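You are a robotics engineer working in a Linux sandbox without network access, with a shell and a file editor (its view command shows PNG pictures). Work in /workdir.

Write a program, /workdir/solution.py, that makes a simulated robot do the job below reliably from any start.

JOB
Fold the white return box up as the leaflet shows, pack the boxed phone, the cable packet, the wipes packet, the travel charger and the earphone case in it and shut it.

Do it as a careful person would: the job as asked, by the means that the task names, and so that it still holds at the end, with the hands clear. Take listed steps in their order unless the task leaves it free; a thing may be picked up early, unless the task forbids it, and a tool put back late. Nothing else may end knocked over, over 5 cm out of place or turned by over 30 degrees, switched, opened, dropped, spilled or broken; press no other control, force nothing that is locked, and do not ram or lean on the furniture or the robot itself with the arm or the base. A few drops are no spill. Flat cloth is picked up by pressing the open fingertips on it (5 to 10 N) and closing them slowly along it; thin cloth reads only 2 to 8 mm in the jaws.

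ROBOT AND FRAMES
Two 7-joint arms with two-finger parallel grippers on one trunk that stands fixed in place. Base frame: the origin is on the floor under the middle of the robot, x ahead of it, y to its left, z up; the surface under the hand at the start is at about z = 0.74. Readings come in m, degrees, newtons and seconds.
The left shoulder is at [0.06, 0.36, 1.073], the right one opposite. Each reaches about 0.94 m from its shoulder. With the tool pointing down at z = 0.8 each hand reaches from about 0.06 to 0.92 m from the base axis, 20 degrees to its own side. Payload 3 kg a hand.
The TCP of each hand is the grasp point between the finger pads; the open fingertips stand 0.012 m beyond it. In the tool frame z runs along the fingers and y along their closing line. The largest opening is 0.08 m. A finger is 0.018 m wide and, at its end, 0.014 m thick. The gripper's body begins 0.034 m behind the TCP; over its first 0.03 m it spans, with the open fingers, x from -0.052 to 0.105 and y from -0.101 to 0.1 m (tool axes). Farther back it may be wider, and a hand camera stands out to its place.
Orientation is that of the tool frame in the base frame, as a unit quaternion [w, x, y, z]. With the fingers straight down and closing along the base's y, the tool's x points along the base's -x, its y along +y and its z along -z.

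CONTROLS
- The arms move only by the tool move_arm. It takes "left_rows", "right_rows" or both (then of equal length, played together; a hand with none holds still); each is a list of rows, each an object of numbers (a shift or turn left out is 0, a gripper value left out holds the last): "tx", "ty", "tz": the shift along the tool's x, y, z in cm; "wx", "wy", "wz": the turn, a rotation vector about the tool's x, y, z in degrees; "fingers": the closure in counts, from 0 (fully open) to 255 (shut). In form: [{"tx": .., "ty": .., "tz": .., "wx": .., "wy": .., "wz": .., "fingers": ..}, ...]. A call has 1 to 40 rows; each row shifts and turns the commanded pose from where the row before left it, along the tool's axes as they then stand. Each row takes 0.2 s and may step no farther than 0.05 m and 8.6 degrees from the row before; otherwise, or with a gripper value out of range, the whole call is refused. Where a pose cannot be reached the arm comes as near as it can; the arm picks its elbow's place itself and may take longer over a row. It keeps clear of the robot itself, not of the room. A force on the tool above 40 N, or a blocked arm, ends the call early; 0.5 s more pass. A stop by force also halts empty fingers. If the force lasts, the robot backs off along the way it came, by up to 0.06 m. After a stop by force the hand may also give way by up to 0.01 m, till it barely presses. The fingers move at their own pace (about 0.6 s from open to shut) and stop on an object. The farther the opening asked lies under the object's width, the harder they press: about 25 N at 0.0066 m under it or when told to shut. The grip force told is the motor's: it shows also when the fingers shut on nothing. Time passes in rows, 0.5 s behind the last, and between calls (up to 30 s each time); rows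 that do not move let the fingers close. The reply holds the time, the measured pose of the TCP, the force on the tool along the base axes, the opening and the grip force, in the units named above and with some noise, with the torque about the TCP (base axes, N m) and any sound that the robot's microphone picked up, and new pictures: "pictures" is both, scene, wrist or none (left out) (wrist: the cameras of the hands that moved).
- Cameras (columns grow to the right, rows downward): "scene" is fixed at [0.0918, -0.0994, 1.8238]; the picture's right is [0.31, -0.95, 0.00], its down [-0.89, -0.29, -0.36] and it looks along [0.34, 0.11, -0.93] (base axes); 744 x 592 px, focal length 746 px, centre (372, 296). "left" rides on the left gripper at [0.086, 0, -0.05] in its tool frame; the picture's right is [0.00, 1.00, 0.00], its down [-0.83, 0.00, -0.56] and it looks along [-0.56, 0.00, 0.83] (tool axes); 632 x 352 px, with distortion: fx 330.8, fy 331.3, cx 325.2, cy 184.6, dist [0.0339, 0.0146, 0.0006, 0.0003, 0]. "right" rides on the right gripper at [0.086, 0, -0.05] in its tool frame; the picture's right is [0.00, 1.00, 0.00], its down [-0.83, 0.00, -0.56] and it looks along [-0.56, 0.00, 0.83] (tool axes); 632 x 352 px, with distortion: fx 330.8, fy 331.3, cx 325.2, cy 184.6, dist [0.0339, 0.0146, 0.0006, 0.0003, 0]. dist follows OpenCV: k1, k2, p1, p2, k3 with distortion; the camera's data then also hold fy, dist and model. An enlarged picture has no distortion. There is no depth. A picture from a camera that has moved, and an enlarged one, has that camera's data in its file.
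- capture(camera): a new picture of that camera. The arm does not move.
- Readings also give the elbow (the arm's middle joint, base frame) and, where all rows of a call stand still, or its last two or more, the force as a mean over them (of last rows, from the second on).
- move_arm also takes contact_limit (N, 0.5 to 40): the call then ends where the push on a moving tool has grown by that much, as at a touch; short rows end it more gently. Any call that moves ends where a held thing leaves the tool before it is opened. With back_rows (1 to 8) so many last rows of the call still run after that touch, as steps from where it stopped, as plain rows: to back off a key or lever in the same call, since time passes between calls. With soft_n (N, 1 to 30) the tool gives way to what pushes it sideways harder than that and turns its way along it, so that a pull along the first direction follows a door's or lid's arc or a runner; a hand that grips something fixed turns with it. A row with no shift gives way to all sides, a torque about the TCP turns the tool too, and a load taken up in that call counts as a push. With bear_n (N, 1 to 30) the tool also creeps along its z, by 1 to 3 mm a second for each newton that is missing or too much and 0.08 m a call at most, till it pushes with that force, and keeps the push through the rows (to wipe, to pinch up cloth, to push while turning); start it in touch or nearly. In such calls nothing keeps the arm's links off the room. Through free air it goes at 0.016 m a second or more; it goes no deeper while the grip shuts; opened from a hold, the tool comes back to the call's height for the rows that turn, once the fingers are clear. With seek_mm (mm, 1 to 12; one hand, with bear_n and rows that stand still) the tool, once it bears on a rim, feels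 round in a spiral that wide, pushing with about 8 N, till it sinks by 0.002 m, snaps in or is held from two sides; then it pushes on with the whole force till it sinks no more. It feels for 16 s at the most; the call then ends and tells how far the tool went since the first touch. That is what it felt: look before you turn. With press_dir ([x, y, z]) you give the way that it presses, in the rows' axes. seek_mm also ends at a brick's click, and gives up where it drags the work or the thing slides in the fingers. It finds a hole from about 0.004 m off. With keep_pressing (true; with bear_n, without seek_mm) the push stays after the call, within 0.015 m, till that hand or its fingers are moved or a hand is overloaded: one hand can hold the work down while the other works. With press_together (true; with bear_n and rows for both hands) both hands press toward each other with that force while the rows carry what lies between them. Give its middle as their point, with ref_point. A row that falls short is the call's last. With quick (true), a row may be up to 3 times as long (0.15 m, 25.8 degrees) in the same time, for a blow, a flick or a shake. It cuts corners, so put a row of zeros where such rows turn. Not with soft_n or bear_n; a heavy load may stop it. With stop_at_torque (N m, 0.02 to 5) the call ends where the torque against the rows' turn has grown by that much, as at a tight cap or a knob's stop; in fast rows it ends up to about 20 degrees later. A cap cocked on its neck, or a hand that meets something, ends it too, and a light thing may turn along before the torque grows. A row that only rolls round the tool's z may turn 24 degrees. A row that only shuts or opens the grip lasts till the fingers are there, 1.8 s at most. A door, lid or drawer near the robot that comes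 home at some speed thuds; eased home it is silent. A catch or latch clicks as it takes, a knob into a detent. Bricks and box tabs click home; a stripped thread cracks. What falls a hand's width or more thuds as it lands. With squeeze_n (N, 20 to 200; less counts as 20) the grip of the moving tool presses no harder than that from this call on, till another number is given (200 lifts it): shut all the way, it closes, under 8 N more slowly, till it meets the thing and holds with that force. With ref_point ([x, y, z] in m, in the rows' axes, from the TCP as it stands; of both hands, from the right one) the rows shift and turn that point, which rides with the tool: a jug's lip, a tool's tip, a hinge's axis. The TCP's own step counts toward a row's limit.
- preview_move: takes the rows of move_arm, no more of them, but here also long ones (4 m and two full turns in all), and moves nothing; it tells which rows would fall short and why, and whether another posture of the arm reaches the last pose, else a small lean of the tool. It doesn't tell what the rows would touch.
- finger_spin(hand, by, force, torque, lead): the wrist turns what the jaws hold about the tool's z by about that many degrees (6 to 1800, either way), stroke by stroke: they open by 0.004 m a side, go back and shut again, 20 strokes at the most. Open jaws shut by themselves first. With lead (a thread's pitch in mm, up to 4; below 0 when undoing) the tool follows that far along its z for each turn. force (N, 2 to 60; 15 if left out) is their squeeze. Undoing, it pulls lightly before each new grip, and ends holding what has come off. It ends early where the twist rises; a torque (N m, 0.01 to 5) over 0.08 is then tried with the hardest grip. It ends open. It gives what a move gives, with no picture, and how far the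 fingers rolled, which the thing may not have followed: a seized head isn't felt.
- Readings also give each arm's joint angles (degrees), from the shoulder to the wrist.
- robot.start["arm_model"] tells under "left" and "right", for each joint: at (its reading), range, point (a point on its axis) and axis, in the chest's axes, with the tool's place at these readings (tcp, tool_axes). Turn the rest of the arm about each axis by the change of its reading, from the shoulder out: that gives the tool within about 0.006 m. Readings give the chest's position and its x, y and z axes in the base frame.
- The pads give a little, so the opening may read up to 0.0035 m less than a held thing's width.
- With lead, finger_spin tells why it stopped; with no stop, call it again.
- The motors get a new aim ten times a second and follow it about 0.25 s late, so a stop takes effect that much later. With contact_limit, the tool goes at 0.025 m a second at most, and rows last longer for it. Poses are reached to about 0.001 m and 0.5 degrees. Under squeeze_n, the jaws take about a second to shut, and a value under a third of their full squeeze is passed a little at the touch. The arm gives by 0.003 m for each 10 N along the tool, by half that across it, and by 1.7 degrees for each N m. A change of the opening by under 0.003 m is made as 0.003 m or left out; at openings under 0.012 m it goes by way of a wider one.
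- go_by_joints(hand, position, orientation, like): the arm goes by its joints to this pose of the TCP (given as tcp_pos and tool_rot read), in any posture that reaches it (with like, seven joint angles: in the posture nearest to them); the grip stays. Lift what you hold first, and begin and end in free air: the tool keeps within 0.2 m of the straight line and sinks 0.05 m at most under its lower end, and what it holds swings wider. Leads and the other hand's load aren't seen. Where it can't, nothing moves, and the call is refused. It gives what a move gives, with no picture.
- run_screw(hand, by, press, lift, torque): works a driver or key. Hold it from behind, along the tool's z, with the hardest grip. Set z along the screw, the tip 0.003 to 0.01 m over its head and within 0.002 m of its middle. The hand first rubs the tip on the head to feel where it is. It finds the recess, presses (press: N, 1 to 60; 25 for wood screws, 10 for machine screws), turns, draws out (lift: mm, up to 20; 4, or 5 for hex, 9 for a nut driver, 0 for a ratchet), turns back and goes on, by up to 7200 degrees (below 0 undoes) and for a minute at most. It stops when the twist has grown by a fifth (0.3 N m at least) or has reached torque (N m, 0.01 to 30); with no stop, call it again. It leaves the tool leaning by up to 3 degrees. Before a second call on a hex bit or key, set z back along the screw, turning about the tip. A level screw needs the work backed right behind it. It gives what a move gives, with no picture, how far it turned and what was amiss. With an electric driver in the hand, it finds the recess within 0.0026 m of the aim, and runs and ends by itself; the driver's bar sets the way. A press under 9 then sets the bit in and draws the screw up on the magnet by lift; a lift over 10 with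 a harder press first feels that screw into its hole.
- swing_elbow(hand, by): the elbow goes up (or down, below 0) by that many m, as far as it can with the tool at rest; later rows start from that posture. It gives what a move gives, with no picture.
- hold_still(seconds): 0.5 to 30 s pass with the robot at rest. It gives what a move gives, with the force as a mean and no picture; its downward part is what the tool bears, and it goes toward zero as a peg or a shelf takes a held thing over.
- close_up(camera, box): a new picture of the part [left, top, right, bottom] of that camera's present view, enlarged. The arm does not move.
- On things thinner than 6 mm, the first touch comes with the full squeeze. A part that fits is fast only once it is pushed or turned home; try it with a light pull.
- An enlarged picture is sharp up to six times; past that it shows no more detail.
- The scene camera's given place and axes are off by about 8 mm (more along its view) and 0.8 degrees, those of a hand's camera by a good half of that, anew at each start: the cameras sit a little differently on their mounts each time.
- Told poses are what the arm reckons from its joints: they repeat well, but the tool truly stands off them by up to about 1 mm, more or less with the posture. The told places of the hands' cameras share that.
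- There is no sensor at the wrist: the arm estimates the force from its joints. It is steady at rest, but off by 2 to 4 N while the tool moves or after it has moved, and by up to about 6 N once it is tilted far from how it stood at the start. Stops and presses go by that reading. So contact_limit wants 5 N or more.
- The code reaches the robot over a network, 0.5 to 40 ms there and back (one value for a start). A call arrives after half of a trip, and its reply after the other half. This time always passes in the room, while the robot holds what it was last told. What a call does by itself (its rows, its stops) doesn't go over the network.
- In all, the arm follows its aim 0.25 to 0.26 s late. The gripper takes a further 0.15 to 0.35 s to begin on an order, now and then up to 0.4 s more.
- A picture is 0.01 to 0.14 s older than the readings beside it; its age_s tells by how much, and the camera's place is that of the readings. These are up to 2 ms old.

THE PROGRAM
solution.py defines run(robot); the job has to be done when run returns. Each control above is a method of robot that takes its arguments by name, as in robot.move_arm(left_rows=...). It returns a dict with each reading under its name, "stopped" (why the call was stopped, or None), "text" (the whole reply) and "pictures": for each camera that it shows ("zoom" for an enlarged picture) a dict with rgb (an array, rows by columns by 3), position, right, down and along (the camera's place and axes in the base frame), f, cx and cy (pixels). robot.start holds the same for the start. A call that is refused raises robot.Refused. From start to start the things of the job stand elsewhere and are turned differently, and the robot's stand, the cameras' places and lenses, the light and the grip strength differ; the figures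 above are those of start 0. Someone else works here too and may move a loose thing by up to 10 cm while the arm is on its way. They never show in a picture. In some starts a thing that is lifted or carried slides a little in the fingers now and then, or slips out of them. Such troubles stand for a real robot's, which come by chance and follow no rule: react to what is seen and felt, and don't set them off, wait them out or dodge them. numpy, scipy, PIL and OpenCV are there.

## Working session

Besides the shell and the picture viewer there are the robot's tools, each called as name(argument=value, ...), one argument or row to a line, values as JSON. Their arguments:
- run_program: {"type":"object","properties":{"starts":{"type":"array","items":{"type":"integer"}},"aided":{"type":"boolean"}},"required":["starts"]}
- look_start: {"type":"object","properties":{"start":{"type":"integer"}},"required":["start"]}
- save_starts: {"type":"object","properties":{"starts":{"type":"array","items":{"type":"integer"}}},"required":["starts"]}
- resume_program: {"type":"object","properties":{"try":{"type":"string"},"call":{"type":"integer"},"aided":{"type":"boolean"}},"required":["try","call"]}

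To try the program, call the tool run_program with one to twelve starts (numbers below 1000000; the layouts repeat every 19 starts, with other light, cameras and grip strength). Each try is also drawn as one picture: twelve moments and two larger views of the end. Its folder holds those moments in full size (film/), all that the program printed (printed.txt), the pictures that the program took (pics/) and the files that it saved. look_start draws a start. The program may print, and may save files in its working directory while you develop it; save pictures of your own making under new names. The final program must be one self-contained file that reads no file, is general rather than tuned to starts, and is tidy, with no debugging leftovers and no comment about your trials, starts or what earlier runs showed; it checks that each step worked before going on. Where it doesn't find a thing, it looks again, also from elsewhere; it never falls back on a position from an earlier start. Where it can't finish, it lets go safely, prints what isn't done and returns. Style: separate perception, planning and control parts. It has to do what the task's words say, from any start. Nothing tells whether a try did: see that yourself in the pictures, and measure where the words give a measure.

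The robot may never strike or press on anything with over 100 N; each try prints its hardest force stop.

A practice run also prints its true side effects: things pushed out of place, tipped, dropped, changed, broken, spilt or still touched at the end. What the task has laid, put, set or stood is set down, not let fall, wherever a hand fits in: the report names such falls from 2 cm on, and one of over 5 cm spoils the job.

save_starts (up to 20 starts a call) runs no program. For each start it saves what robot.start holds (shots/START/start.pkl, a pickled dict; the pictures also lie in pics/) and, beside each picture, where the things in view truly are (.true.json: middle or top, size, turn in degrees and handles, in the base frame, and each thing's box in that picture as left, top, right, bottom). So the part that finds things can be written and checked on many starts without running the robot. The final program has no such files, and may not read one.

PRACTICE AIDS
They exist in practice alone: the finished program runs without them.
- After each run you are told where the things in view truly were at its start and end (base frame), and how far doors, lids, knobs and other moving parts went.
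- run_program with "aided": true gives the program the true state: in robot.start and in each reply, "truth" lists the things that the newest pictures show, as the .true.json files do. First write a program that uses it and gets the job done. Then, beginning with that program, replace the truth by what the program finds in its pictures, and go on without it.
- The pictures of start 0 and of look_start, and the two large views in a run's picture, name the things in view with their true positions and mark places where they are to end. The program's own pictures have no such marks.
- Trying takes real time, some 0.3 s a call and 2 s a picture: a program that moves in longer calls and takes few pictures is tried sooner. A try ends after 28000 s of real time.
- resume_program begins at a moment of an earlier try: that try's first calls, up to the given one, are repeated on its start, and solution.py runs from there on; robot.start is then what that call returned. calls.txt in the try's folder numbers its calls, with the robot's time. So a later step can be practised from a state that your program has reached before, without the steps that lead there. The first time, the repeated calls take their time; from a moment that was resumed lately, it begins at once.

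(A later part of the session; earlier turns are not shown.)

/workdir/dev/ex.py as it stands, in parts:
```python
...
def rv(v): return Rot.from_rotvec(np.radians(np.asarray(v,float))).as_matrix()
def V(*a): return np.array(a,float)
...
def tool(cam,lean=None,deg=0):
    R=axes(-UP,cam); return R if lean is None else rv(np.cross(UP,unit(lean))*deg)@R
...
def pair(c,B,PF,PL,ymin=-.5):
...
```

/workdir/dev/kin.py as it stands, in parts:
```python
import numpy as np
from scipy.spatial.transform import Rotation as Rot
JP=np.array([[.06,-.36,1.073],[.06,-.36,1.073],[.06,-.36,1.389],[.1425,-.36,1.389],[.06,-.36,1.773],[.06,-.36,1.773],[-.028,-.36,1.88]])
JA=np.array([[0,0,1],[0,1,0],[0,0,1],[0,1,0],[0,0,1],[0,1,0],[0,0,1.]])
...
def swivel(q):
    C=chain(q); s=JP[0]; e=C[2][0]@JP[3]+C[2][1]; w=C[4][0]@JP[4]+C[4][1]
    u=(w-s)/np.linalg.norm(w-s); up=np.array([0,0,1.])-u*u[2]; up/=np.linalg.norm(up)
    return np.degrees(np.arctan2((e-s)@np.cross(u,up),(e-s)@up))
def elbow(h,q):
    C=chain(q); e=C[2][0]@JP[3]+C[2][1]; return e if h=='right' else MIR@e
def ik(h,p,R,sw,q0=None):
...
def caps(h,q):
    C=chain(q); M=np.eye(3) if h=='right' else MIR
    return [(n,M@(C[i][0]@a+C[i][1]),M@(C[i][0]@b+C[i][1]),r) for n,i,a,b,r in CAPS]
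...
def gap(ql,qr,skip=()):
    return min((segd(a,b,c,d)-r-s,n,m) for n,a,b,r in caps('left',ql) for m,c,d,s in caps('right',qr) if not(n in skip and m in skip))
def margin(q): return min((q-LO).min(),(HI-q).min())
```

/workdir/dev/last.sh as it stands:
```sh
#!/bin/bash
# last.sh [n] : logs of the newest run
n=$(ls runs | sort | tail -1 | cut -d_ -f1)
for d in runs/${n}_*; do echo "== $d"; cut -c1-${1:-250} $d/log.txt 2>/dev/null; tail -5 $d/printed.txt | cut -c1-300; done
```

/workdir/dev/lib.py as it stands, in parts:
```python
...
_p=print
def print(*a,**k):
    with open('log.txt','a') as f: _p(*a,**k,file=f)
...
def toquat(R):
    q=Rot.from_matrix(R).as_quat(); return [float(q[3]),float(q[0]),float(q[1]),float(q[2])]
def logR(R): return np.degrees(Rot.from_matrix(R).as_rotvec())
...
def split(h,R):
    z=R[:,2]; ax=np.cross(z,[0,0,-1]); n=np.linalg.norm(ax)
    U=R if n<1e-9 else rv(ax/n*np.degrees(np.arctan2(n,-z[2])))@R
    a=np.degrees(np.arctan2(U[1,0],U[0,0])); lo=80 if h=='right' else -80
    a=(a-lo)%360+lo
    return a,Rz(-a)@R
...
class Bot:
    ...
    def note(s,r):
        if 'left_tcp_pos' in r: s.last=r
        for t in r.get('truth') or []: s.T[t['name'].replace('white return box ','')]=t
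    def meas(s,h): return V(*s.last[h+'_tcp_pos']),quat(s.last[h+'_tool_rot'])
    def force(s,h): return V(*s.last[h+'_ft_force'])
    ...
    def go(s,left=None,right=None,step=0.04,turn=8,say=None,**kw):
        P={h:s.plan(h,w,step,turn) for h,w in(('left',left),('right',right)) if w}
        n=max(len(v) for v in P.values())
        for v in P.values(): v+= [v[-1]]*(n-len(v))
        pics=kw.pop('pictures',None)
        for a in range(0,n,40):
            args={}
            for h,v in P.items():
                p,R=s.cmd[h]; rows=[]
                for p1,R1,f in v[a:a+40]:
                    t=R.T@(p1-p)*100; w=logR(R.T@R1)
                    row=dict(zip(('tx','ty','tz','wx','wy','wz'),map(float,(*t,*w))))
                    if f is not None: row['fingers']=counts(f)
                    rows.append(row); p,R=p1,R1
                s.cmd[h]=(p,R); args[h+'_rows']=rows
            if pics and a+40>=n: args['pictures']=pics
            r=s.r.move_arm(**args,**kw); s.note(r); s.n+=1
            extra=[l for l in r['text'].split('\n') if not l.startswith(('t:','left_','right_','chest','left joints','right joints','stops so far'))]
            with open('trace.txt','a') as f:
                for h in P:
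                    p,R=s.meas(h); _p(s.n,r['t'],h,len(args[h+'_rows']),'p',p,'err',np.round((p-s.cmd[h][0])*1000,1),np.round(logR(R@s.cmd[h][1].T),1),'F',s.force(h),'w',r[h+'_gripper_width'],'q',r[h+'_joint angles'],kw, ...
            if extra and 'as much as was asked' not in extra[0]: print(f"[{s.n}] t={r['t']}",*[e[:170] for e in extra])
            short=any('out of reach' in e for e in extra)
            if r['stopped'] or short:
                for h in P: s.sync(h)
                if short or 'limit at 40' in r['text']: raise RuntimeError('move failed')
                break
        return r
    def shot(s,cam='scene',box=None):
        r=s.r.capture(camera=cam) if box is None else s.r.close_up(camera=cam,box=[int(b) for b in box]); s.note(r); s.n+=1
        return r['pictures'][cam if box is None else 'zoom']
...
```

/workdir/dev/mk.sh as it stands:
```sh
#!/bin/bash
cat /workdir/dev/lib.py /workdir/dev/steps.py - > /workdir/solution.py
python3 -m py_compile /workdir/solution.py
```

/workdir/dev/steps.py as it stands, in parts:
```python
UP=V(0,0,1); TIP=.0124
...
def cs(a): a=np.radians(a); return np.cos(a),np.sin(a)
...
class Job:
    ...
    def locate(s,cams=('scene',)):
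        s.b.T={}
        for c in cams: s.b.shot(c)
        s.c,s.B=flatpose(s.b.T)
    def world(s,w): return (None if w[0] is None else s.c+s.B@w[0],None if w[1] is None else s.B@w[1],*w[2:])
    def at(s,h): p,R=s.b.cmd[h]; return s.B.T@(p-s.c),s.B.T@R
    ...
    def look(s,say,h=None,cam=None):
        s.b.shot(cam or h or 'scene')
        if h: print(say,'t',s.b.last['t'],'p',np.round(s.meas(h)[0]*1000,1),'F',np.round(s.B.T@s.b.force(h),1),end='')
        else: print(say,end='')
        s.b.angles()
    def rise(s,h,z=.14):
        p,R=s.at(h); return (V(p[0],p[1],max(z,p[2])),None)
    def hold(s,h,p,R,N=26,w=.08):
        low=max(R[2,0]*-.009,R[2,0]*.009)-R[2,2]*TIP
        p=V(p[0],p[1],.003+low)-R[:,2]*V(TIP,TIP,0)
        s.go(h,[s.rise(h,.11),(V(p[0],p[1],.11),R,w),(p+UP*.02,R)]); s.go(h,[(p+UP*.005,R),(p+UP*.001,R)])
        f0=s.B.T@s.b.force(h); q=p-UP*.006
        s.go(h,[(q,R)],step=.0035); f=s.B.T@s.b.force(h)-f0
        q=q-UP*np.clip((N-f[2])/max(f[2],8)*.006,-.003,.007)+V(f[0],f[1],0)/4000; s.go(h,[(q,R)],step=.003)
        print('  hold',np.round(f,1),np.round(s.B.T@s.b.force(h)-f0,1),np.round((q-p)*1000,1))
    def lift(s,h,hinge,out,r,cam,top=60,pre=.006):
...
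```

```bash
cd /workdir
python3 - <<'E'
s=open('dev/lib.py').read()
kin=open('dev/kin.py').read().replace('import numpy as np\nfrom scipy.spatial.transform import Rotation as Rot\n','')
s=s.replace("KEYS={",kin+"KEYS={")
s=s.replace("""                for h in P:
                    p,R=s.meas(h); _p(s.n,r['t'],h,len(args[h+'_rows']),'p',p,'err',np.round((p-s.cmd[h][0])*1000,1),np.round(logR(R@s.cmd[h][1].T),1),'F',s.force(h),'w',r[h+'_gripper_width'],'q',r[h+'_joint angles'],kw,*extra,file=f)
""","""                s.trace(f,P,kw,extra)
""")
s=s.replace("    def shot(s,","""    def q(s,h): return V(*s.last[h+'_joint angles'])
    def trace(s,f,P,kw,extra):
        r=s.last; L=lambda v,n=0:' '.join('%.*f'%(n,x) for x in v); o=[]
        for h in('left','right'):
            p,R=s.meas(h); o.append('%s%s p %s e %s F %s w%.0f sw%.0f m%.0f'%(h[0],'*' if h in P else ' ',L(p*1000),L((p-s.cmd[h][0])*1000,1),L(s.force(h)),r[h+'_gripper_width']*1000,swivel(s.q(h)),margin(s.q(h))))
        g=gap(s.q('left'),s.q('right'))
        _p(s.n,'%.1f'%r['t'],' | '.join(o),'| gap %.0f %s/%s'%(g[0]*1000,g[1],g[2]),kw or '',*[e[:40] if 'as much' in e else e for e in extra],file=f)
    def posture(s,h,sw,pose=None):
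        p,R=pose or s.cmd[h]; q=ik(h,p,R,sw)
        if q is None or margin(q)<3: print('no posture',h,p,q); return
        r=s.r.go_by_joints(hand=h,position=[float(x) for x in p],orientation=toquat(R),like=[float(x) for x in q]); s.note(r); s.n+=1; s.cmd[h]=(p,R)
        with open('trace.txt','a') as f: s.trace(f,[h],'joints %d'%sw,[l for l in r['text'].split('\\n') if not l.startswith(('t:','left_','right_','chest','left joints','right joints','stops so far'))])
    def shot(s,""")
open('dev/lib.py','w').write(s)
E
dev/mk.sh <<'E'
def run(robot):
    j=Job(robot); F,L=j.F,j.L; b=j.b
    b.posture(F,45,j.world((V(.1,-.15,.16),tool(-Y))))
    b.posture(L,45,j.world((V(0,.06,.14),tool(Y,Y,25))))
    j.hold(L,V(0,0),tool(Y,Y,25))
    for s in (-j.far,j.far):
        print('SIDE',s)
        j.go(F,[j.rise(F,.11),(V(s*.12,-.13,.11),tool(-Y))])
        j.lift(F,V(s*.1015,-.065,0),s*X,.053,-Y); j.go(F,[j.rise(F,.11),(j.at(F)[0]*V(1,0,0)+V(0,-.13,.11),None)])
    j.look('end')
E
```

```text
(no output)
```

run_program(
  starts=[8],
  aided=true,
)

```text
start 8: the program ran to its end; ended at 39 s after 32 calls; force stops 0; side effects: none; picture: runs/022_start8/film.png
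truly, at the start (base frame, m): white return box middle [0.502, -0.014, 0.741], turned 177.0 degrees; boxed phone middle [0.452, 0.429, 0.748], turned -30.0 degrees; white return box inside top [0.502, -0.015, 0.743], turned 177.0 degrees; cable packet middle [0.37, 0.25, 0.75], turned -161.0 degrees; wipes packet middle [0.507, -0.411, 0.749], turned -101.0 degrees; travel charger middle [0.595, -0.471, 0.751], turned -32.0 degrees; earphone case middle [0.358, -0.402, 0.751], turned -89.0 degrees; white return box lid flap middle [0.484, -0.323, 0.741], turned to 0.0 degrees (shut 90.0, open 0.0); white return box lid middle [0.49, -0.225, 0.741], turned to 0.0 degrees (shut 90.0, open 0.0); white return box left lid wing middle [0.607, -0.235, 0.741], turned to 0.0 degrees (shut 90.0, open 0.0); white return box right front ear middle [0.381, 0.101, 0.741], turned to -0.0 degrees (shut 90.0, open 0.0); white return box right side middle [0.374, -0.006, 0.741], turned to 0.0 degrees (shut 90.0, open 0.0); white return box front wall middle [0.509, 0.094, 0.741], turned to -0.0 degrees (shut 90.0, open 0.0); white return box wall top middle [0.51, 0.124, 0.741], turned to -0.0 degrees (shut 90.0, open 0.0); white return box inner wall middle [0.512, 0.153, 0.741], turned to -0.0 degrees (shut 90.0, open 0.0); white return box right lid wing middle [0.372, -0.221, 0.741], turned to 0.0 degrees (shut 90.0, open 0.0)
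truly, at the end (base frame, m): white return box middle [0.513, -0.018, 0.741], turned 175.0 degrees; boxed phone middle [0.452, 0.429, 0.748], turned -30.0 degrees; white return box inside top [0.513, -0.02, 0.743], turned 175.0 degrees; cable packet middle [0.37, 0.25, 0.75], turned -161.0 degrees; wipes packet middle [0.507, -0.411, 0.749], turned -101.0 degrees; earphone case middle [0.358, -0.402, 0.751], turned -89.0 degrees; white return box back wall middle [0.504, -0.126, 0.741], turned to 0.0 degrees (shut 90.0, open 0.0); white return box front wall middle [0.522, 0.09, 0.742], turned to 0.0 degrees (shut 90.0, open 0.0); white return box left front ear middle [0.65, 0.078, 0.742], turned to 0.0 degrees (shut 90.0, open 0.0); white return box right side middle [0.385, -0.007, 0.742], turned to 1.1 degrees (shut 90.0, open 0.0); white return box left side middle [0.641, -0.029, 0.742], turned to 0.0 degrees (shut 90.0, open 0.0); white return box wall top middle [0.525, 0.119, 0.742], turned to 0.0 degrees (shut 90.0, open 0.0); white return box inner wall middle [0.528, 0.149, 0.742], turned to -0.0 degrees (shut 90.0, open 0.0); white return box right back ear middle [0.376, -0.114, 0.742], turned to 0.0 degrees (shut 90.0, open 0.0); white return box right front ear middle [0.395, 0.1, 0.742], turned to 0.0 degrees (shut 90.0, open 0.0); white return box left back ear middle [0.631, -0.136, 0.742], turned to 0.0 degrees (shut 90.0, open 0.0)
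truly, parts that move: white return box lid flap turns from 90 (shut) to 0 (open) degrees: 0 at the start, 0 to 0 on the way, 0 at the end; white return box lid turns from 90 (shut) to 0 (open) degrees: 0 at the start, 0 to 0 on the way, 0 at the end; white return box left lid wing turns from 90 (shut) to 0 (open) degrees: 0 at the start, 0 to 0 on the way, 0 at the end; white return box right front ear turns from 90 (shut) to 0 (open) degrees: -0 at the start, -0 to -0 on the way, 0 at the end; white return box right side turns from 90 (shut) to 0 (open) degrees: 0 at the start, 0 to 1.1 on the way, 1.1 at the end; white return box front wall turns from 90 (shut) to 0 (open) degrees: -0 at the start, -0 to -0 on the way, 0 at the end; white return box wall top turns from 90 (shut) to 0 (open) degrees: -0 at the start, -0 to -0 on the way, 0 at the end; white return box inner wall turns from 90 (shut) to 0 (open) degrees: -0 at the start, -0 to -0 on the way, -0 at the end
```

```bash
cd /workdir; dev/last.sh; cut -c1-260 runs/022*/trace.txt
```

```text
== runs/022_start8
[4] t=7.8 the right forearm leant on something, up to 6 N
  hold [ 3.   2.5 14.3] [ 1.8  2.6 26. ] [  0.7   0.6 -10.9]
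SIDE 1
  z0 0.4 edge -6.9 False
  pre F [5.7 0.6 2. ] [41.1  0.3]
  top t 22.1 p [ 83.1 -64.7  64.9] F [ 1.8  2.7 -2.5]   ANG  {'right side': 1.1} [[0.514, -0.018, 0.741], 175.0, 0]
  rel t 23.2 p [118.  -65.3 133.5] F [-2.1  4.3 -1.8]   ANG  {'right side': 1.1} [[0.514, -0.018, 0.741], 175.0, 0]
SIDE -1
  z0 3.1 edge -7.4 False
  pre F [-3.3  0.1  0.6] [39.8  3.5]
  top t 36.6 p [-82.5 -65.1  66.9] F [-0.6  0.6 -2.4]   ANG  {'right side': 1.1} [[0.513, -0.018, 0.741], 175.0, 0]
  rel t 37.7 p [-117.   -64.7  137.8] F [ 0.3  0.7 -1.3]   ANG  {'right side': 1.1} [[0.513, -0.018, 0.741], 175.0, 0]
end   ANG  {'right side': 1.1} [[0.513, -0.018, 0.741], 175.0, 0]
2 3.6 l* p 411 142 900 e 0.1 -0.0 0.3 F 1 -1 -1 w80 sw44 m25 | r  p 534 -329 1045 e 0.0 0.2 0.0 F 0 2 2 w80 sw-1 m39 | gap 322 l7/l6 joints 45
3 6.3 l  p 411 142 900 e -0.0 -0.3 0.2 F 1 -2 -1 w80 sw44 m25 | r* p 498 -73 880 e -0.2 0.2 -0.1 F 0 1 2 w80 sw45 m37 | gap 159 body/blk joints 45 the right forearm leant on something, up to 6 N
4 7.8 l  p 411 142 900 e -0.0 -0.1 0.1 F 0 -2 -2 w80 sw44 m25 | r* p 502 -18 778 e 0.3 0.6 -0.4 F 2 2 1 w80 sw40 m45 | gap 144 blk/body  the right forearm leant on something, up to 6 N
5 8.7 l  p 411 142 900 e -0.0 -0.1 0.2 F -0 -2 -2 w80 sw44 m25 | r* p 502 -19 759 e 0.1 -0.3 0.1 F 3 -0 2 w80 sw39 m44 | gap 155 body/l7 
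6 9.6 l  p 411 142 900 e -0.2 -0.2 0.3 F 0 -2 -2 w80 sw44 m25 | r* p 502 -19 758 e 0.4 -0.2 5.7 F -0 -3 16 w80 sw38 m44 | gap 155 body/l7 
7 10.6 l  p 411 142 900 e -0.4 -0.2 0.3 F 0 -2 -2 w80 sw44 m25 | r* p 502 -19 758 e 1.2 0.4 10.4 F 1 -3 28 w80 sw38 m44 | gap 155 body/l7 
8 11.7 l* p 390 123 850 e 0.1 0.1 0.4 F -2 -0 2 w80 sw41 m25 | r  p 502 -19 758 e 1.2 0.4 10.4 F 0 -3 28 w80 sw38 m44 | gap 115 blk/body 
9 13.3 l* p 384 58 774 e -0.5 -0.4 0.1 F -3 -1 0 w80 sw41 m34 | r  p 502 -19 758 e 1.2 0.4 10.4 F 1 -3 26 w80 sw38 m44 | gap 32 blk/body 
10 14.2 l* p 384 58 758 e -0.2 -0.3 0.1 F 1 -3 0 w80 sw42 m35 | r  p 502 -19 758 e 1.2 0.4 10.4 F 1 -3 26 w80 sw38 m44 | gap 30 blk/body 
11 15.6 l* p 384 59 754 e -0.4 0.3 3.4 F 0 -1 1 w80 sw42 m36 | r  p 502 -19 758 e 1.1 0.5 10.8 F 2 1 4 w80 sw38 m44 | gap 30 body/blk {'contact_limit': 5} stopped in row 4 (left hand): the force 
12 16.3 l* p 385 58 755 e -0.3 -0.5 -0.5 F 0 -2 0 w80 sw42 m36 | r  p 502 -19 758 e 1.1 0.5 10.8 F 2 2 3 w80 sw38 m44 | gap 29 body/blk 
13 18.2 l* p 398 58 754 e -0.1 0.1 -0.7 F -3 0 -0 w80 sw42 m37 | r  p 502 -19 758 e 1.3 0.3 10.8 F 3 1 2 w80 sw38 m44 | gap 23 body/blk {'contact_limit': 7}
14 19.5 l* p 403 57 754 e -0.8 -0.1 0.1 F -6 -0 2 w80 sw42 m38 | r  p 502 -19 758 e 1.2 0.4 10.8 F 3 1 3 w80 sw38 m44 | gap 21 body/blk 
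15 22.1 l* p 423 56 805 e 0.4 -0.3 0.0 F -2 -3 -2 w80 sw36 m34 | r  p 502 -19 758 e 1.2 0.3 10.8 F 2 1 3 w80 sw38 m44 | gap 32 blk/body 
17 23.2 l* p 388 58 874 e 0.5 0.2 -1.4 F 2 -4 -2 w80 sw30 m26 | r  p 502 -19 758 e 1.4 0.2 10.8 F 1 0 3 w80 sw38 m44 | gap 86 body/l7 
19 24.3 l* p 392 123 850 e 0.2 -0.5 -0.3 F -1 -2 -2 w80 sw27 m20 | r  p 503 -19 758 e 1.7 0.3 10.8 F 1 0 5 w80 sw38 m44 | gap 119 blk/body 
20 26.4 l* p 630 108 849 e 0.3 -1.3 -0.6 F -0 0 -1 w80 sw47 m44 | r  p 503 -19 758 e 1.7 0.1 11.2 F 2 2 4 w80 sw38 m44 | gap 113 blk/body 
21 28.0 l* p 628 43 774 e 0.2 -1.4 -0.2 F -0 -3 -1 w80 sw50 m34 | r  p 503 -19 758 e 1.7 0.2 11.1 F 2 1 5 w80 sw38 m44 | gap 30 blk/body 
22 28.9 l* p 628 43 758 e -0.0 -1.1 -0.2 F 0 0 1 w80 sw49 m32 | r  p 503 -19 758 e 1.7 0.2 11.1 F 2 2 5 w80 sw38 m44 | gap 29 blk/body 
23 30.1 l* p 629 43 757 e 0.7 -1.1 6.1 F 0 -1 -2 w80 sw49 m32 | r  p 503 -19 758 e 1.7 0.1 11.2 F 2 2 3 w80 sw38 m44 | gap 29 blk/body {'contact_limit': 5} stopped in row 3 (left hand): the force 
24 30.9 l* p 627 44 758 e -0.3 -0.3 -0.2 F 1 0 -1 w80 sw49 m33 | r  p 503 -19 758 e 1.7 0.1 11.3 F 2 2 2 w80 sw38 m44 | gap 30 blk/body 
25 32.8 l* p 614 45 758 e -0.4 -0.0 0.1 F 2 -1 -1 w80 sw49 m34 | r  p 503 -19 758 e 1.7 0.2 11.2 F 2 2 2 w80 sw38 m44 | gap 23 blk/body {'contact_limit': 7}
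26 34.1 l* p 608 46 757 e 0.2 0.3 0.7 F 3 -0 1 w80 sw48 m35 | r  p 503 -19 758 e 1.7 0.2 11.2 F 2 2 2 w80 sw38 m44 | gap 20 blk/body 
27 36.6 l* p 588 46 807 e -0.5 0.1 -0.7 F 1 -1 -2 w80 sw51 m36 | r  p 503 -19 758 e 1.8 0.2 11.3 F 2 2 2 w80 sw38 m44 | gap 32 blk/body 
29 37.7 l* p 623 44 878 e -1.0 -0.3 0.2 F -0 -1 -1 w80 sw52 m38 | r  p 503 -19 758 e 1.7 0.1 11.2 F 1 1 2 w80 sw38 m44 | gap 85 body/l7 
31 38.9 l* p 627 109 850 e -0.3 -0.5 -0.5 F -1 1 -3 w80 sw51 m38 | r  p 503 -19 758 e 1.7 -0.0 11.2 F 2 1 1 w80 sw38 m44 | gap 116 blk/body 
```

```bash
cd /workdir/dev
python3 - <<'E'
from ex import *
B=rv([0,0,177]);c=V(.502,-.014,.74)
for p,sw in((V(0,.06,.14),45),(V(0,0.004,.11),43),(V(0,0.004,.038),40),(V(0,0.004,.018),38)):
    q=ik('right',c+B@p,B@tool(Y,Y,25),sw); print(q,elbow('right',q),[(n,round(min(a[1],b[1])-r,3)) for n,a,b,r in caps('right',q)][:4])
E
cd ..; python3 - <<'E'
import sys; sys.path.insert(0,'dev')
from util import *
im=Image.open('runs/022_start8/film.png'); print(im.size); import os; print(os.listdir('runs/022_start8/film'))
E
```

```text
[-49.466  48.196  70.81  137.167 -54.341  25.476 -26.445] [ 0.284 -0.502  1.263] [('upper', np.float64(-0.562)), ('elbow', np.float64(-0.604)), ('fore', np.float64(-0.514)), ('bar', np.float64(-0.373))]
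[-34.485  49.802  61.858 130.365 -57.521  21.912 -19.871] [ 0.321 -0.451  1.247] [('upper', np.float64(-0.528)), ('elbow', np.float64(-0.554)), ('fore', np.float64(-0.456)), ('bar', np.float64(-0.326))]
[-24.609  54.197  49.002 125.996 -64.587  14.639 -16.165] [ 0.348 -0.423  1.214] [('upper', np.float64(-0.504)), ('elbow', np.float64(-0.53)), ('fore', np.float64(-0.434)), ('bar', np.float64(-0.316))]
[-21.099  54.99   44.915 124.572 -64.816  11.891 -15.996] [ 0.354 -0.411  1.206] [('upper', np.float64(-0.494)), ('elbow', np.float64(-0.519)), ('fore', np.float64(-0.423)), ('bar', np.float64(-0.31))]
(1280, 1000)
['01_0s.png', '03_6s.png', '11_39s.png', '02_6s.png', '07_30s.png', '08_37s.png', '06_24s.png', '00_0s.png', '10_39s.png', '05_18s.png', '04_12s.png', '09_37s.png']
```

View /workdir/runs/022_start8/film.png

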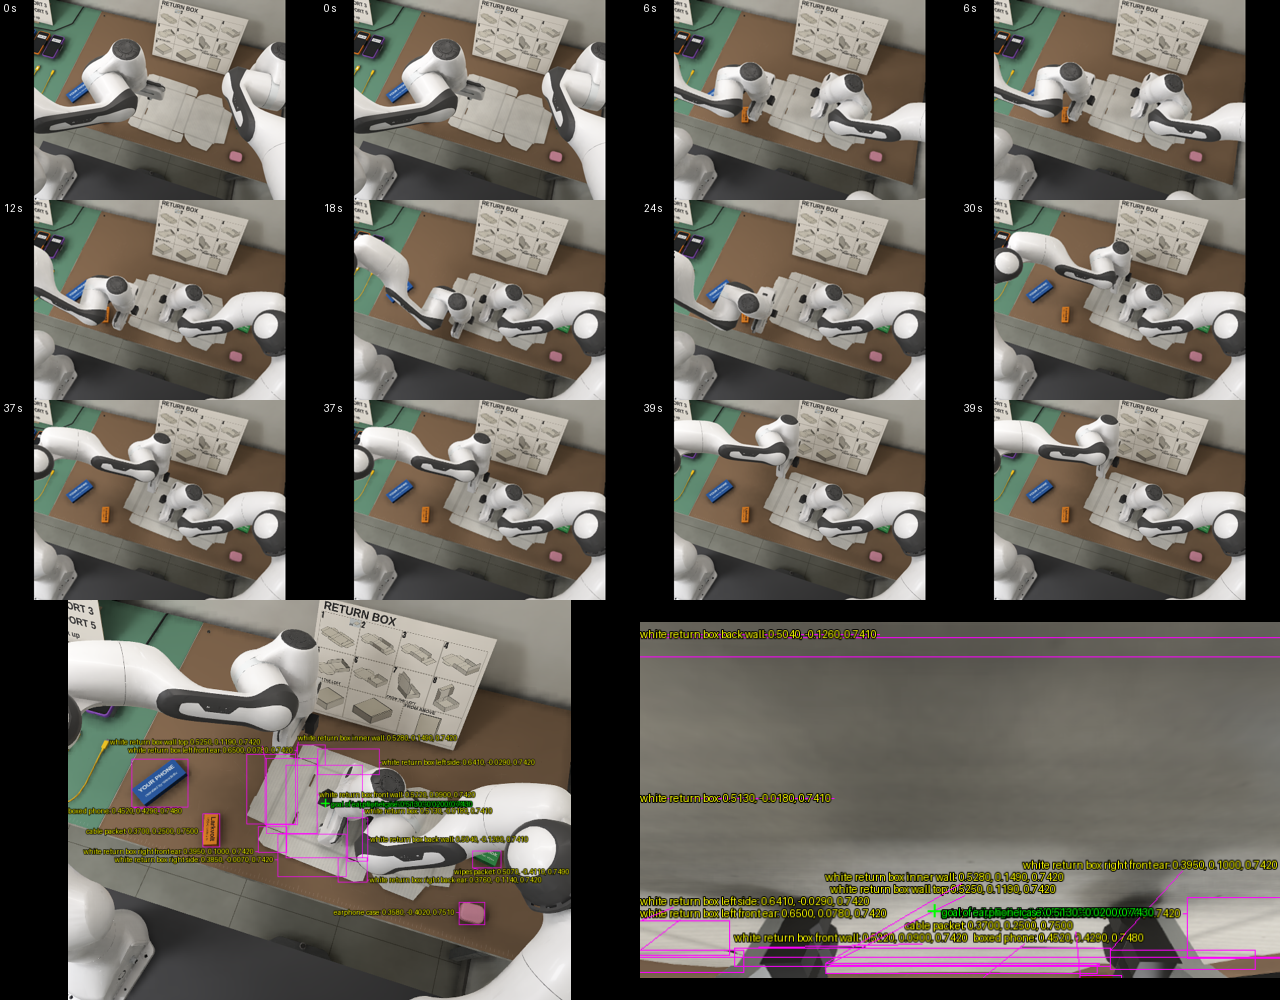

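```bash
cd /workdir; python3 - <<'E'
s=open('dev/steps.py').read()
a=s.index("    def hold(s"); 
s=s[:a]+'''    def swing(s,h,poses,want=55):
        """go by joints to poses[0] with the widest elbow that suits all poses"""
        W=[s.world(p) for p in poses]
        for sw in range(want,-21,-5):
            qs=[ik(h,p,R,sw) for p,R in W]
            if all(q is not None and margin(q)>12 and min(min(a[1],b[1])-r for n,a,b,r in caps(h,q))>-.555 for q in qs): break
        else: print('no swivel'); sw=10
        s.b.posture(h,sw,W[0])
    def hold(s,h,xy,R,N=27,w=.08):
        C=np.array([R@V(a,b,TIP) for a in(-.009,.009) for b in(-w/2-.0135,w/2+.0135)]); c=C[C[:,2]<C[:,2].min()+1e-4].mean(0)
        p=V(xy[0],xy[1],.003)-c
        s.go(h,[(V(p[0],p[1],max(s.at(h)[0][2],.04)),R,w),(p+UP*.02,R)]); s.go(h,[(p+UP*.005,R),(p+UP*.001,R)])
        f0=s.B.T@s.b.force(h); q=p-UP*.006
        s.go(h,[(q,R)],step=.0035); f=s.B.T@s.b.force(h)-f0
        q=q-UP*np.clip((N-f[2])/max(f[2],8)*.006,-.003,.007)+V(f[0],f[1],0)/4000; s.go(h,[(q,R)],step=.003)
        print('  hold',np.round(f,1),np.round(s.B.T@s.b.force(h)-f0,1),np.round((q-p)*1000,1))
    def up(s,h,z):
        p,R=s.meas(h); s.go(h,[(p+UP*.002,None),(V(p[0],p[1],z),None)])
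    def wait(s,t): s.b.note(s.r.hold_still(seconds=t))
    def padpose(s,hinge,out,cam,d,z,lam=2.5,w=.08):
        R=tool(cam,out,lam); return hinge+out*d+UP*z-R[:,2]*TIP-rv(np.cross(UP,out)*lam)@out*w/2,R
    def lift(s,h,hinge,out,r,cam,top=80,pre=.006,stay=1,lam1=12):
        pose=lambda d,z,lam=2.5:s.padpose(hinge,out,cam,d,z,lam)
        def pad():
            p,R=s.meas(h); q=p+R[:,2]*TIP+R[:,1]*np.sign(R[:,1]@out)*.04; return (q-hinge)@out,q[2]
        s.go(h,[(*pose(r+.007,max(.05,s.at(h)[0][2]-TIP)),.08),pose(r+.007,.02)])
        s.go(h,[pose(r+.007,z) for z in(.008,.003,0,-.0015)]); z0=pad()[1]
        s.go(h,[pose(r+.007,z0+.0005)]+[pose(r+d,z0+.0003) for d in(.003,0,-.002,-.004)]); e=pad()[0]
        print('  z0 %.1f edge %.1f'%(z0*1000,(e-r)*1000),np.round(s.B.T@s.b.force(h),1))
        def arc(t,k):
            c,n=cs(t); f=np.clip((t-30)/30,0,1); q=r-k*(1-f)-f*.005
            return pose(e-r+q*c,z0+q*n,2.5+lam1*np.clip((t-15)/45,0,1))
        s.go(h,[pose(e-pre,z0-.0005)]+[(None,None)]); print('  pre F',np.round(s.B.T@s.b.force(h),1),np.round(np.array(pad())*1000,1))
        s.go(h,[arc(t,pre) for t in (2,5,9,14,20,27,35,43,52,60,70,80,88) if t<=top]+[(None,None)]*int(stay*5)); s.look('  top',h)
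        s.go(h,[pose((r+.004)*cs(t)[0]+.004,(r-.005)*cs(t)[1],2.5) for t in(top-15,top/2,top/3)]+[pose(r+.006,r+.02,0)]); s.look('  rel',h)
    def over(s,h,hinge,out,r,cam,t0,t1,stay=5):
        def arc(t):
            c,n=cs(t); rho=r-.011
            return s.padpose(hinge,out,cam,*((r*c+.0015,r*n-.0095) if t<=90 else (rho*c+.0015*n,.0015+rho*n-.0015*c)),0)
        a=arc(t0); s.go(h,[(V(*a[0][:2],max(s.at(h)[0][2],r+.03))+out*.006,a[1],.08),(a[0]+out*.006,None)])
        s.go(h,[arc(t) for t in np.linspace(t0,t1,12)]); s.wait(stay); s.look('  over',h)
        s.go(h,[arc(t) for t in np.linspace(t1,60,5)]+[(arc(60)[0]+UP*.04,None)]); s.look('  rel',h)
    def ear(s,h,sx,sy,e1=148,stay=5,z=.017,xh=.104):
        cam=Y*sy; R=tool(cam)
        def at(e,rho=.044):
            c,n=cs(e); k=V(xh,.078,0)+rho*V(-n,c,0)+.0015*V(c,n,0)     # where the finger's corner touches
            k=k+V(-.0135*np.clip((e-80)/20,0,1),.009,0)
            return V(sx*(k[0]-.04),sy*k[1],z+TIP),R
        a=at(0,.036)[0]+X*sx*.022
        s.go(h,[(V(*a[:2],.085),R,.08),(a,R)])
        s.go(h,[at(e,.036+.008*min(e/60,1)) for e in np.linspace(0,e1,14)]); s.wait(stay); s.look('  ear',h)
        s.go(h,[at(e) for e in np.linspace(e1,70,5)]+[(at(70)[0]+UP*.06,R)]); s.look('  rel',h)
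    def sides(s):
        F,L=s.F,s.L
        s.swing(F,[(V(-s.far*.1,-.14,.14),tool(-Y))])
        s.swing(L,[(V(0,.04,.1),tool(Y,Y,25)),(V(0,0,.02),tool(Y,Y,25))])
        s.hold(L,(0,0),tool(Y,Y,25))
        for k in (-s.far,s.far):
            print('SIDE',k); s.go(F,[(V(k*.12,-.1,.09),tool(-Y))])
            s.lift(F,V(k*.1015,-.065,0),k*X,.053,-Y); s.go(F,[(s.at(F)[0]-Y*.035,None)])
        s.up(L,.04); s.locate()
        s.hold(L,(0,.165),tool(Y,Y,15))
        for k in (s.far,-s.far):
            print('OVER',k); s.over(F,V(k*.1015,.02,0),k*X,.053,-Y,30,132)
        for k in (-s.far,s.far):
            print('EAR',k); s.ear(F,k,-1)
        s.look('end')
'''
open('dev/steps.py','w').write(s)
E
dev/mk.sh <<'E'
def run(robot):
    j=Job(robot); j.sides()
E
```

```text
(no output)
```

run_program(
  starts=[8],
  aided=true,
)

```text
start 8: the program ran to its end; ended at 90 s after 58 calls; force stops 0; side effects: rb box lid is still touched; picture: runs/023_start8/film.png
truly, at the start (base frame, m): white return box middle [0.502, -0.014, 0.741], turned 177.0 degrees; boxed phone middle [0.452, 0.429, 0.748], turned -30.0 degrees; white return box inside top [0.502, -0.015, 0.743], turned 177.0 degrees; cable packet middle [0.37, 0.25, 0.75], turned -161.0 degrees; wipes packet middle [0.507, -0.411, 0.749], turned -101.0 degrees; travel charger middle [0.595, -0.471, 0.751], turned -32.0 degrees; earphone case middle [0.358, -0.402, 0.751], turned -89.0 degrees; white return box lid flap middle [0.484, -0.323, 0.741], turned to 0.0 degrees (shut 90.0, open 0.0); white return box lid middle [0.49, -0.225, 0.741], turned to 0.0 degrees (shut 90.0, open 0.0); white return box left lid wing middle [0.607, -0.235, 0.741], turned to 0.0 degrees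 (shut 90.0, open 0.0); white return box right front ear middle [0.381, 0.101, 0.741], turned to -0.0 degrees (shut 90.0, open 0.0); white return box right side middle [0.374, -0.006, 0.741], turned to 0.0 degrees (shut 90.0, open 0.0); white return box front wall middle [0.509, 0.094, 0.741], turned to -0.0 degrees (shut 90.0, open 0.0); white return box wall top middle [0.51, 0.124, 0.741], turned to -0.0 degrees (shut 90.0, open 0.0); white return box inner wall middle [0.512, 0.153, 0.741], turned to -0.0 degrees (shut 90.0, open 0.0); white return box right lid wing middle [0.372, -0.221, 0.741], turned to 0.0 degrees (shut 90.0, open 0.0)
truly, at the end (base frame, m): white return box middle [0.503, -0.013, 0.742], turned 177.0 degrees; boxed phone middle [0.452, 0.429, 0.748], turned -30.0 degrees; white return box inside top [0.502, -0.015, 0.743], turned 177.0 degrees; cable packet middle [0.37, 0.25, 0.75], turned -161.0 degrees; earphone case middle [0.358, -0.402, 0.751], turned -89.0 degrees; white return box lid middle [0.491, -0.224, 0.741], turned to 0.1 degrees (shut 90.0, open 0.0); white return box back wall middle [0.496, -0.122, 0.741], turned to -0.1 degrees (shut 90.0, open 0.0); white return box front wall middle [0.509, 0.095, 0.742], turned to 0.0 degrees (shut 90.0, open 0.0); white return box wall top middle [0.51, 0.124, 0.742], turned to -0.0 degrees (shut 90.0, open 0.0); white return box inner wall middle [0.512, 0.154, 0.742], turned to -0.0 degrees (shut 90.0, open 0.0); white return box left lid wing middle [0.608, -0.234, 0.742], turned to 0.2 degrees (shut 90.0, open 0.0); white return box right lid wing middle [0.373, -0.221, 0.742], turned to 0.3 degrees (shut 90.0, open 0.0); white return box left front ear middle [0.636, 0.087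, 0.743], turned to -0.0 degrees (shut 90.0, open 0.0); white return box left back ear middle [0.624, -0.128, 0.743], turned to 0.0 degrees (shut 90.0, open 0.0); white return box right back ear middle [0.369, -0.114, 0.747], turned to 0.0 degrees (shut 90.0, open 0.0); white return box left side middle [0.63, -0.021, 0.743], turned to 2.5 degrees (shut 90.0, open 0.0)
truly, parts that move: white return box lid flap turns from 90 (shut) to 0 (open) degrees: 0 at the start, 0 to 0 on the way, 0 at the end; white return box lid turns from 90 (shut) to 0 (open) degrees: 0 at the start, 0 to 0.1 on the way, 0.1 at the end; white return box left lid wing turns from 90 (shut) to 0 (open) degrees: 0 at the start, 0 to 0.2 on the way, 0.2 at the end; white return box right front ear turns from 90 (shut) to 0 (open) degrees: -0 at the start, -0 to -0 on the way, 0 at the end; white return box right side turns from 90 (shut) to 0 (open) degrees: 0 at the start, 0 to 11.1 on the way, 11.1 at the end; white return box front wall turns from 90 (shut) to 0 (open) degrees: -0 at the start, -0 to -0 on the way, 0 at the end; white return box wall top turns from 90 (shut) to 0 (open) degrees: -0 at the start, -0 to -0 on the way, -0 at the end; white return box inner wall turns from 90 (shut) to 0 (open) degrees: -0 at the start, -0 to -0 on the way, -0 at the end
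```

```bash
cd /workdir; dev/last.sh; awk '{print $1, $(NF>0?0:0)}' runs/023*/trace.txt | grep -o "^[0-9]* \|sw-\?[0-9]* m[0-9]*\|gap.*" | paste - - - - | awk 'NR%3==0' | cut -c1-120
```

```text
== runs/023_start8
  hold [ 2.6  2.5 14.4] [ 2.9  1.3 26.1] [  0.6   0.6 -11.3]
SIDE 1
  z0 0.4 edge -0.4 [ 9.3 -0.3  0.3]
  pre F [13.7 -0.5  2.1] [52.5  1.1]
  top t 19.4 p [ 74.7 -65.2  69.5] F [-0.2  2.1 -2.2]   ANG  {'right side': 11.1} [[0.503, -0.014, 0.741], 177.0, 0]
  rel t 21.9 p [120.4 -64.2  85. ] F [1.7 0.9 0. ]   ANG  {'right side': 11.1} [[0.503, -0.014, 0.741], 177.0, 0]
SIDE -1
  z0 0.6 edge -0.0 [-10.4   3.5  -1.8]
  pre F [-13.8   5.1  -0.2] [52.7  2.8]
  top t 33.3 p [-74.6 -65.   70.1] F [-0.9 -0.8  0.2]   ANG  {'right side': 11.1, 'left side': 2.4} [[0.502, -0.014, 0.741], 177.0, 0]
  rel t 35.0 p [-121.1  -65.2   85.6] F [ 0.2  0.8 -1.6]   ANG  {'right side': 11.1, 'left side': 2.4} [[0.502, -0.014, 0.741], 177.0, 0]
  hold [ 4.2  0.9 16.1] [ 2.6  2.9 27.6] [  1.    0.2 -10.1]
OVER -1
  over t 51.4 p [-35.7  20.7  45.7] F [ 0.8 -0.4  0.3]   ANG  {'left side': 2.4, 'right side': 11.1} [[0.502, -0.014, 0.742], 177.0, 0]
  rel t 53.1 p [-90.1  19.3  88.2] F [ 0.4  0.1 -1.2]   ANG  {'left side': 2.4, 'right side': 11.1} [[0.502, -0.014, 0.742], 177.0, 0]
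OVER 1
  over t 63.7 p [34.  19.8 46.2] F [2.9 0.8 1.2]   ANG  {'left side': 2.4, 'right side': 11.1} [[0.502, -0.014, 0.742], 177.0, 0]
  rel t 65.4 p [89.7 20.1 88.6] F [ 0.4  1.2 -2.2]   ANG  {'left side': 2.4, 'right side': 11.1} [[0.502, -0.013, 0.742], 177.0, 0]
EAR 1
  ear t 76.1 p [ 25.4 -50.6  29.1] F [ 0.8  1.2 -1.3]   ANG  {'left side': 2.4, 'right side': 11.1} [[0.502, -0.013, 0.742], 177.0, 0]
  rel t 78.1 p [  22.6 -103.6   89.3] F [-0.7  0.7 -1.3]   ANG  {'left side': 2.4, 'right side': 11.1} [[0.502, -0.013, 0.742], 177.0, 0]
EAR -1
  ear t 88.4 p [-25.9 -50.1  29.5] F [ 0.2  1.3 -0.3]   ANG  {'left side': 2.5, 'right side': 11.1} [[0.503, -0.013, 0.742], 177.0, 0]
  rel t 90.3 p [ -23.4 -104.    89.4] F [ 0.6  1.5 -2.1]   ANG  {'left side': 2.5, 'right side': 11.1} [[0.503, -0.013, 0.742], 177.0, 0]
end   ANG  {'left side': 2.5, 'right side': 11.1} [[0.503, -0.013, 0.742], 177.0, 0]
4 	sw53 m27	sw31 m41	gap 119 blk/body 
7 	sw53 m27	sw31 m38	gap 131 body2/blk 
10 	sw52 m36	sw31 m38	gap 24 body/blk 
13 	sw47 m35	sw31 m38	gap 27 blk/body 
18 	sw56 m34	sw31 m38	gap 73 blk/body 
21 	sw57 m28	sw31 m38	gap 19 body/blk 
25 	sw57 m33	sw31 m39	gap 46 body2/blk 
30 	sw55 m35	sw27 m34	gap 201 blk/body 
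33 	sw55 m35	sw26 m35	gap 205 blk/body 
37 	sw57 m32	sw26 m35	gap 92 blk/body 
42 	sw54 m41	sw26 m35	gap 91 blk/body 
47 	sw52 m43	sw26 m35	gap 187 blk/blk 
52 	sw53 m41	sw26 m35	gap 188 blk/blk 
```

```bash
cd /workdir
python3 - <<'E'
s=open('dev/steps.py').read()
a=s.index("        s.go(h,[pose(r+.007,z) for z in(.008"); b=s.index("    def over(")
s=s[:a]+'''        s.go(h,[pose(r+.007,z) for z in(.008,.003,0,-.0015)]); z0=pad()[1]
        s.go(h,[pose(r+d,z0-k) for d,k in((.003,.001),(0,.001),(-.002,.0015),(-.004,.002),(-.007,.0025))]); e=pad()[0]
        print('  z0 %.1f edge %.1f z %.1f'%(z0*1000,(e-r)*1000,pad()[1]*1000),np.round(s.B.T@s.b.force(h),1))
        e=np.clip(e,r-.003,r+.004); t1=np.degrees(.013/r)
        def arc(t,k,low,lam=2.5):
            c,n=cs(t); return pose(e-r+(r-k)*c,z0+(r-k)*n-low,lam)
        s.go(h,[arc(t1*f,.007,.0015*(1-f)) for f in(0,.15,.35,.6,.8,1)]+[(None,None)]*10); s.look('  first',h)
        s.go(h,[arc(t1*.6,0,0),arc(t1*.4,-.004,0),pose(e+.004,z0+.001),pose(e+.002,z0)]); s.look('  rest',h)
        t0=np.degrees(.005/r); T=[t for t in (9,14,20,27,35,43,52,60,70,80,88) if t<=top]
        s.go(h,[pose(e-.002,z0-.0005),pose(e-.005,z0-.001)]+[arc(t,.005*np.clip((55-t)/25,0,1),.005+.003*min(t/45,1),2.5+lam1*np.clip((t-15)/45,0,1)) for t in T]+[(None,None)]*int(stay*5)); s.look('  top',h)
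        s.go(h,[arc(t,-k,.008,2.5) for t,k in((top-15,0),(top/2,.002),(top/3,.006))]+[pose(r+.006,r+.02,0)]); s.look('  rel',h)
'''+s[b:]
open('dev/steps.py','w').write(s)
E
dev/mk.sh <<'E'
def run(robot):
    j=Job(robot); j.sides()
E
```

```text
(no output)
```

run_program(
  starts=[8],
  aided=true,
)

```text
start 8: the program ran to its end; ended at 100 s after 64 calls; force stops 0; side effects: rb box lid is still touched; picture: runs/024_start8/film.png
truly, at the start (base frame, m): white return box middle [0.502, -0.014, 0.741], turned 177.0 degrees; boxed phone middle [0.452, 0.429, 0.748], turned -30.0 degrees; white return box inside top [0.502, -0.015, 0.743], turned 177.0 degrees; cable packet middle [0.37, 0.25, 0.75], turned -161.0 degrees; wipes packet middle [0.507, -0.411, 0.749], turned -101.0 degrees; travel charger middle [0.595, -0.471, 0.751], turned -32.0 degrees; earphone case middle [0.358, -0.402, 0.751], turned -89.0 degrees; white return box lid flap middle [0.484, -0.323, 0.741], turned to 0.0 degrees (shut 90.0, open 0.0); white return box lid middle [0.49, -0.225, 0.741], turned to 0.0 degrees (shut 90.0, open 0.0); white return box left lid wing middle [0.607, -0.235, 0.741], turned to 0.0 degrees (shut 90.0, open 0.0); white return box right front ear middle [0.381, 0.101, 0.741], turned to -0.0 degrees (shut 90.0, open 0.0); white return box right side middle [0.374, -0.006, 0.741], turned to 0.0 degrees (shut 90.0, open 0.0); white return box front wall middle [0.509, 0.094, 0.741], turned to -0.0 degrees (shut 90.0, open 0.0); white return box wall top middle [0.51, 0.124, 0.741], turned to -0.0 degrees (shut 90.0, open 0.0); white return box inner wall middle [0.512, 0.153, 0.741], turned to -0.0 degrees (shut 90.0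, open 0.0); white return box right lid wing middle [0.372, -0.221, 0.741], turned to 0.0 degrees (shut 90.0, open 0.0)
truly, at the end (base frame, m): white return box middle [0.502, -0.013, 0.742], turned 177.0 degrees; boxed phone middle [0.452, 0.429, 0.748], turned -30.0 degrees; white return box inside top [0.502, -0.015, 0.743], turned 177.0 degrees; cable packet middle [0.37, 0.25, 0.75], turned -161.0 degrees; earphone case middle [0.358, -0.402, 0.751], turned -89.0 degrees; white return box back wall middle [0.496, -0.121, 0.741], turned to -0.1 degrees (shut 90.0, open 0.0); white return box lid middle [0.491, -0.224, 0.741], turned to 0.1 degrees (shut 90.0, open 0.0); white return box left front ear middle [0.59, 0.064, 0.777], turned to 85.0 degrees (shut 90.0, open 0.0); white return box front wall middle [0.507, 0.095, 0.742], turned to 0.0 degrees (shut 90.0, open 0.0); white return box wall top middle [0.508, 0.125, 0.742], turned to -0.0 degrees (shut 90.0, open 0.0); white return box inner wall middle [0.51, 0.154, 0.742], turned to -0.0 degrees (shut 90.0, open 0.0); white return box right front ear middle [0.422, 0.073, 0.777], turned to 81.8 degrees (shut 90.0, open 0.0); white return box left back ear middle [0.608, -0.126, 0.766], turned to 0.0 degrees (shut 90.0, open 0.0); white return box right back ear middle [0.386, -0.115, 0.766], turned to 0.1 degrees (shut 90.0, open 0.0); white return box left lid wing middle [0.609, -0.233, 0.742], turned to 0.2 degrees (shut 90.0, open 0.0); white return box right lid wing middle [0.374, -0.222, 0.742], turned to 0.3 degrees (shut 90.0, open 0.0)
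truly, parts that move: white return box lid flap turns from 90 (shut) to 0 (open) degrees: 0 at the start, 0 to 0 on the way, 0 at the end; white return box lid turns from 90 (shut) to 0 (open) degrees: 0 at the start, -0.1 to 0.1 on the way, 0.1 at the end; white return box left lid wing turns from 90 (shut) to 0 (open) degrees: 0 at the start, 0 to 0.2 on the way, 0.2 at the end; white return box right front ear turns from 90 (shut) to 0 (open) degrees: -0 at the start, -0 to 146.7 on the way, 81.8 at the end; white return box right side turns from 90 (shut) to 0 (open) degrees: 0 at the start, 0 to 131 on the way, 69.6 at the end; white return box front wall turns from 90 (shut) to 0 (open) degrees: -0 at the start, -0 to -0 on the way, 0 at the end; white return box wall top turns from 90 (shut) to 0 (open) degrees: -0 at the start, -0 to -0 on the way, -0 at the end; white return box inner wall turns from 90 (shut) to 0 (open) degrees: -0 at the start, -0 to -0 on the way, -0 at the end
```

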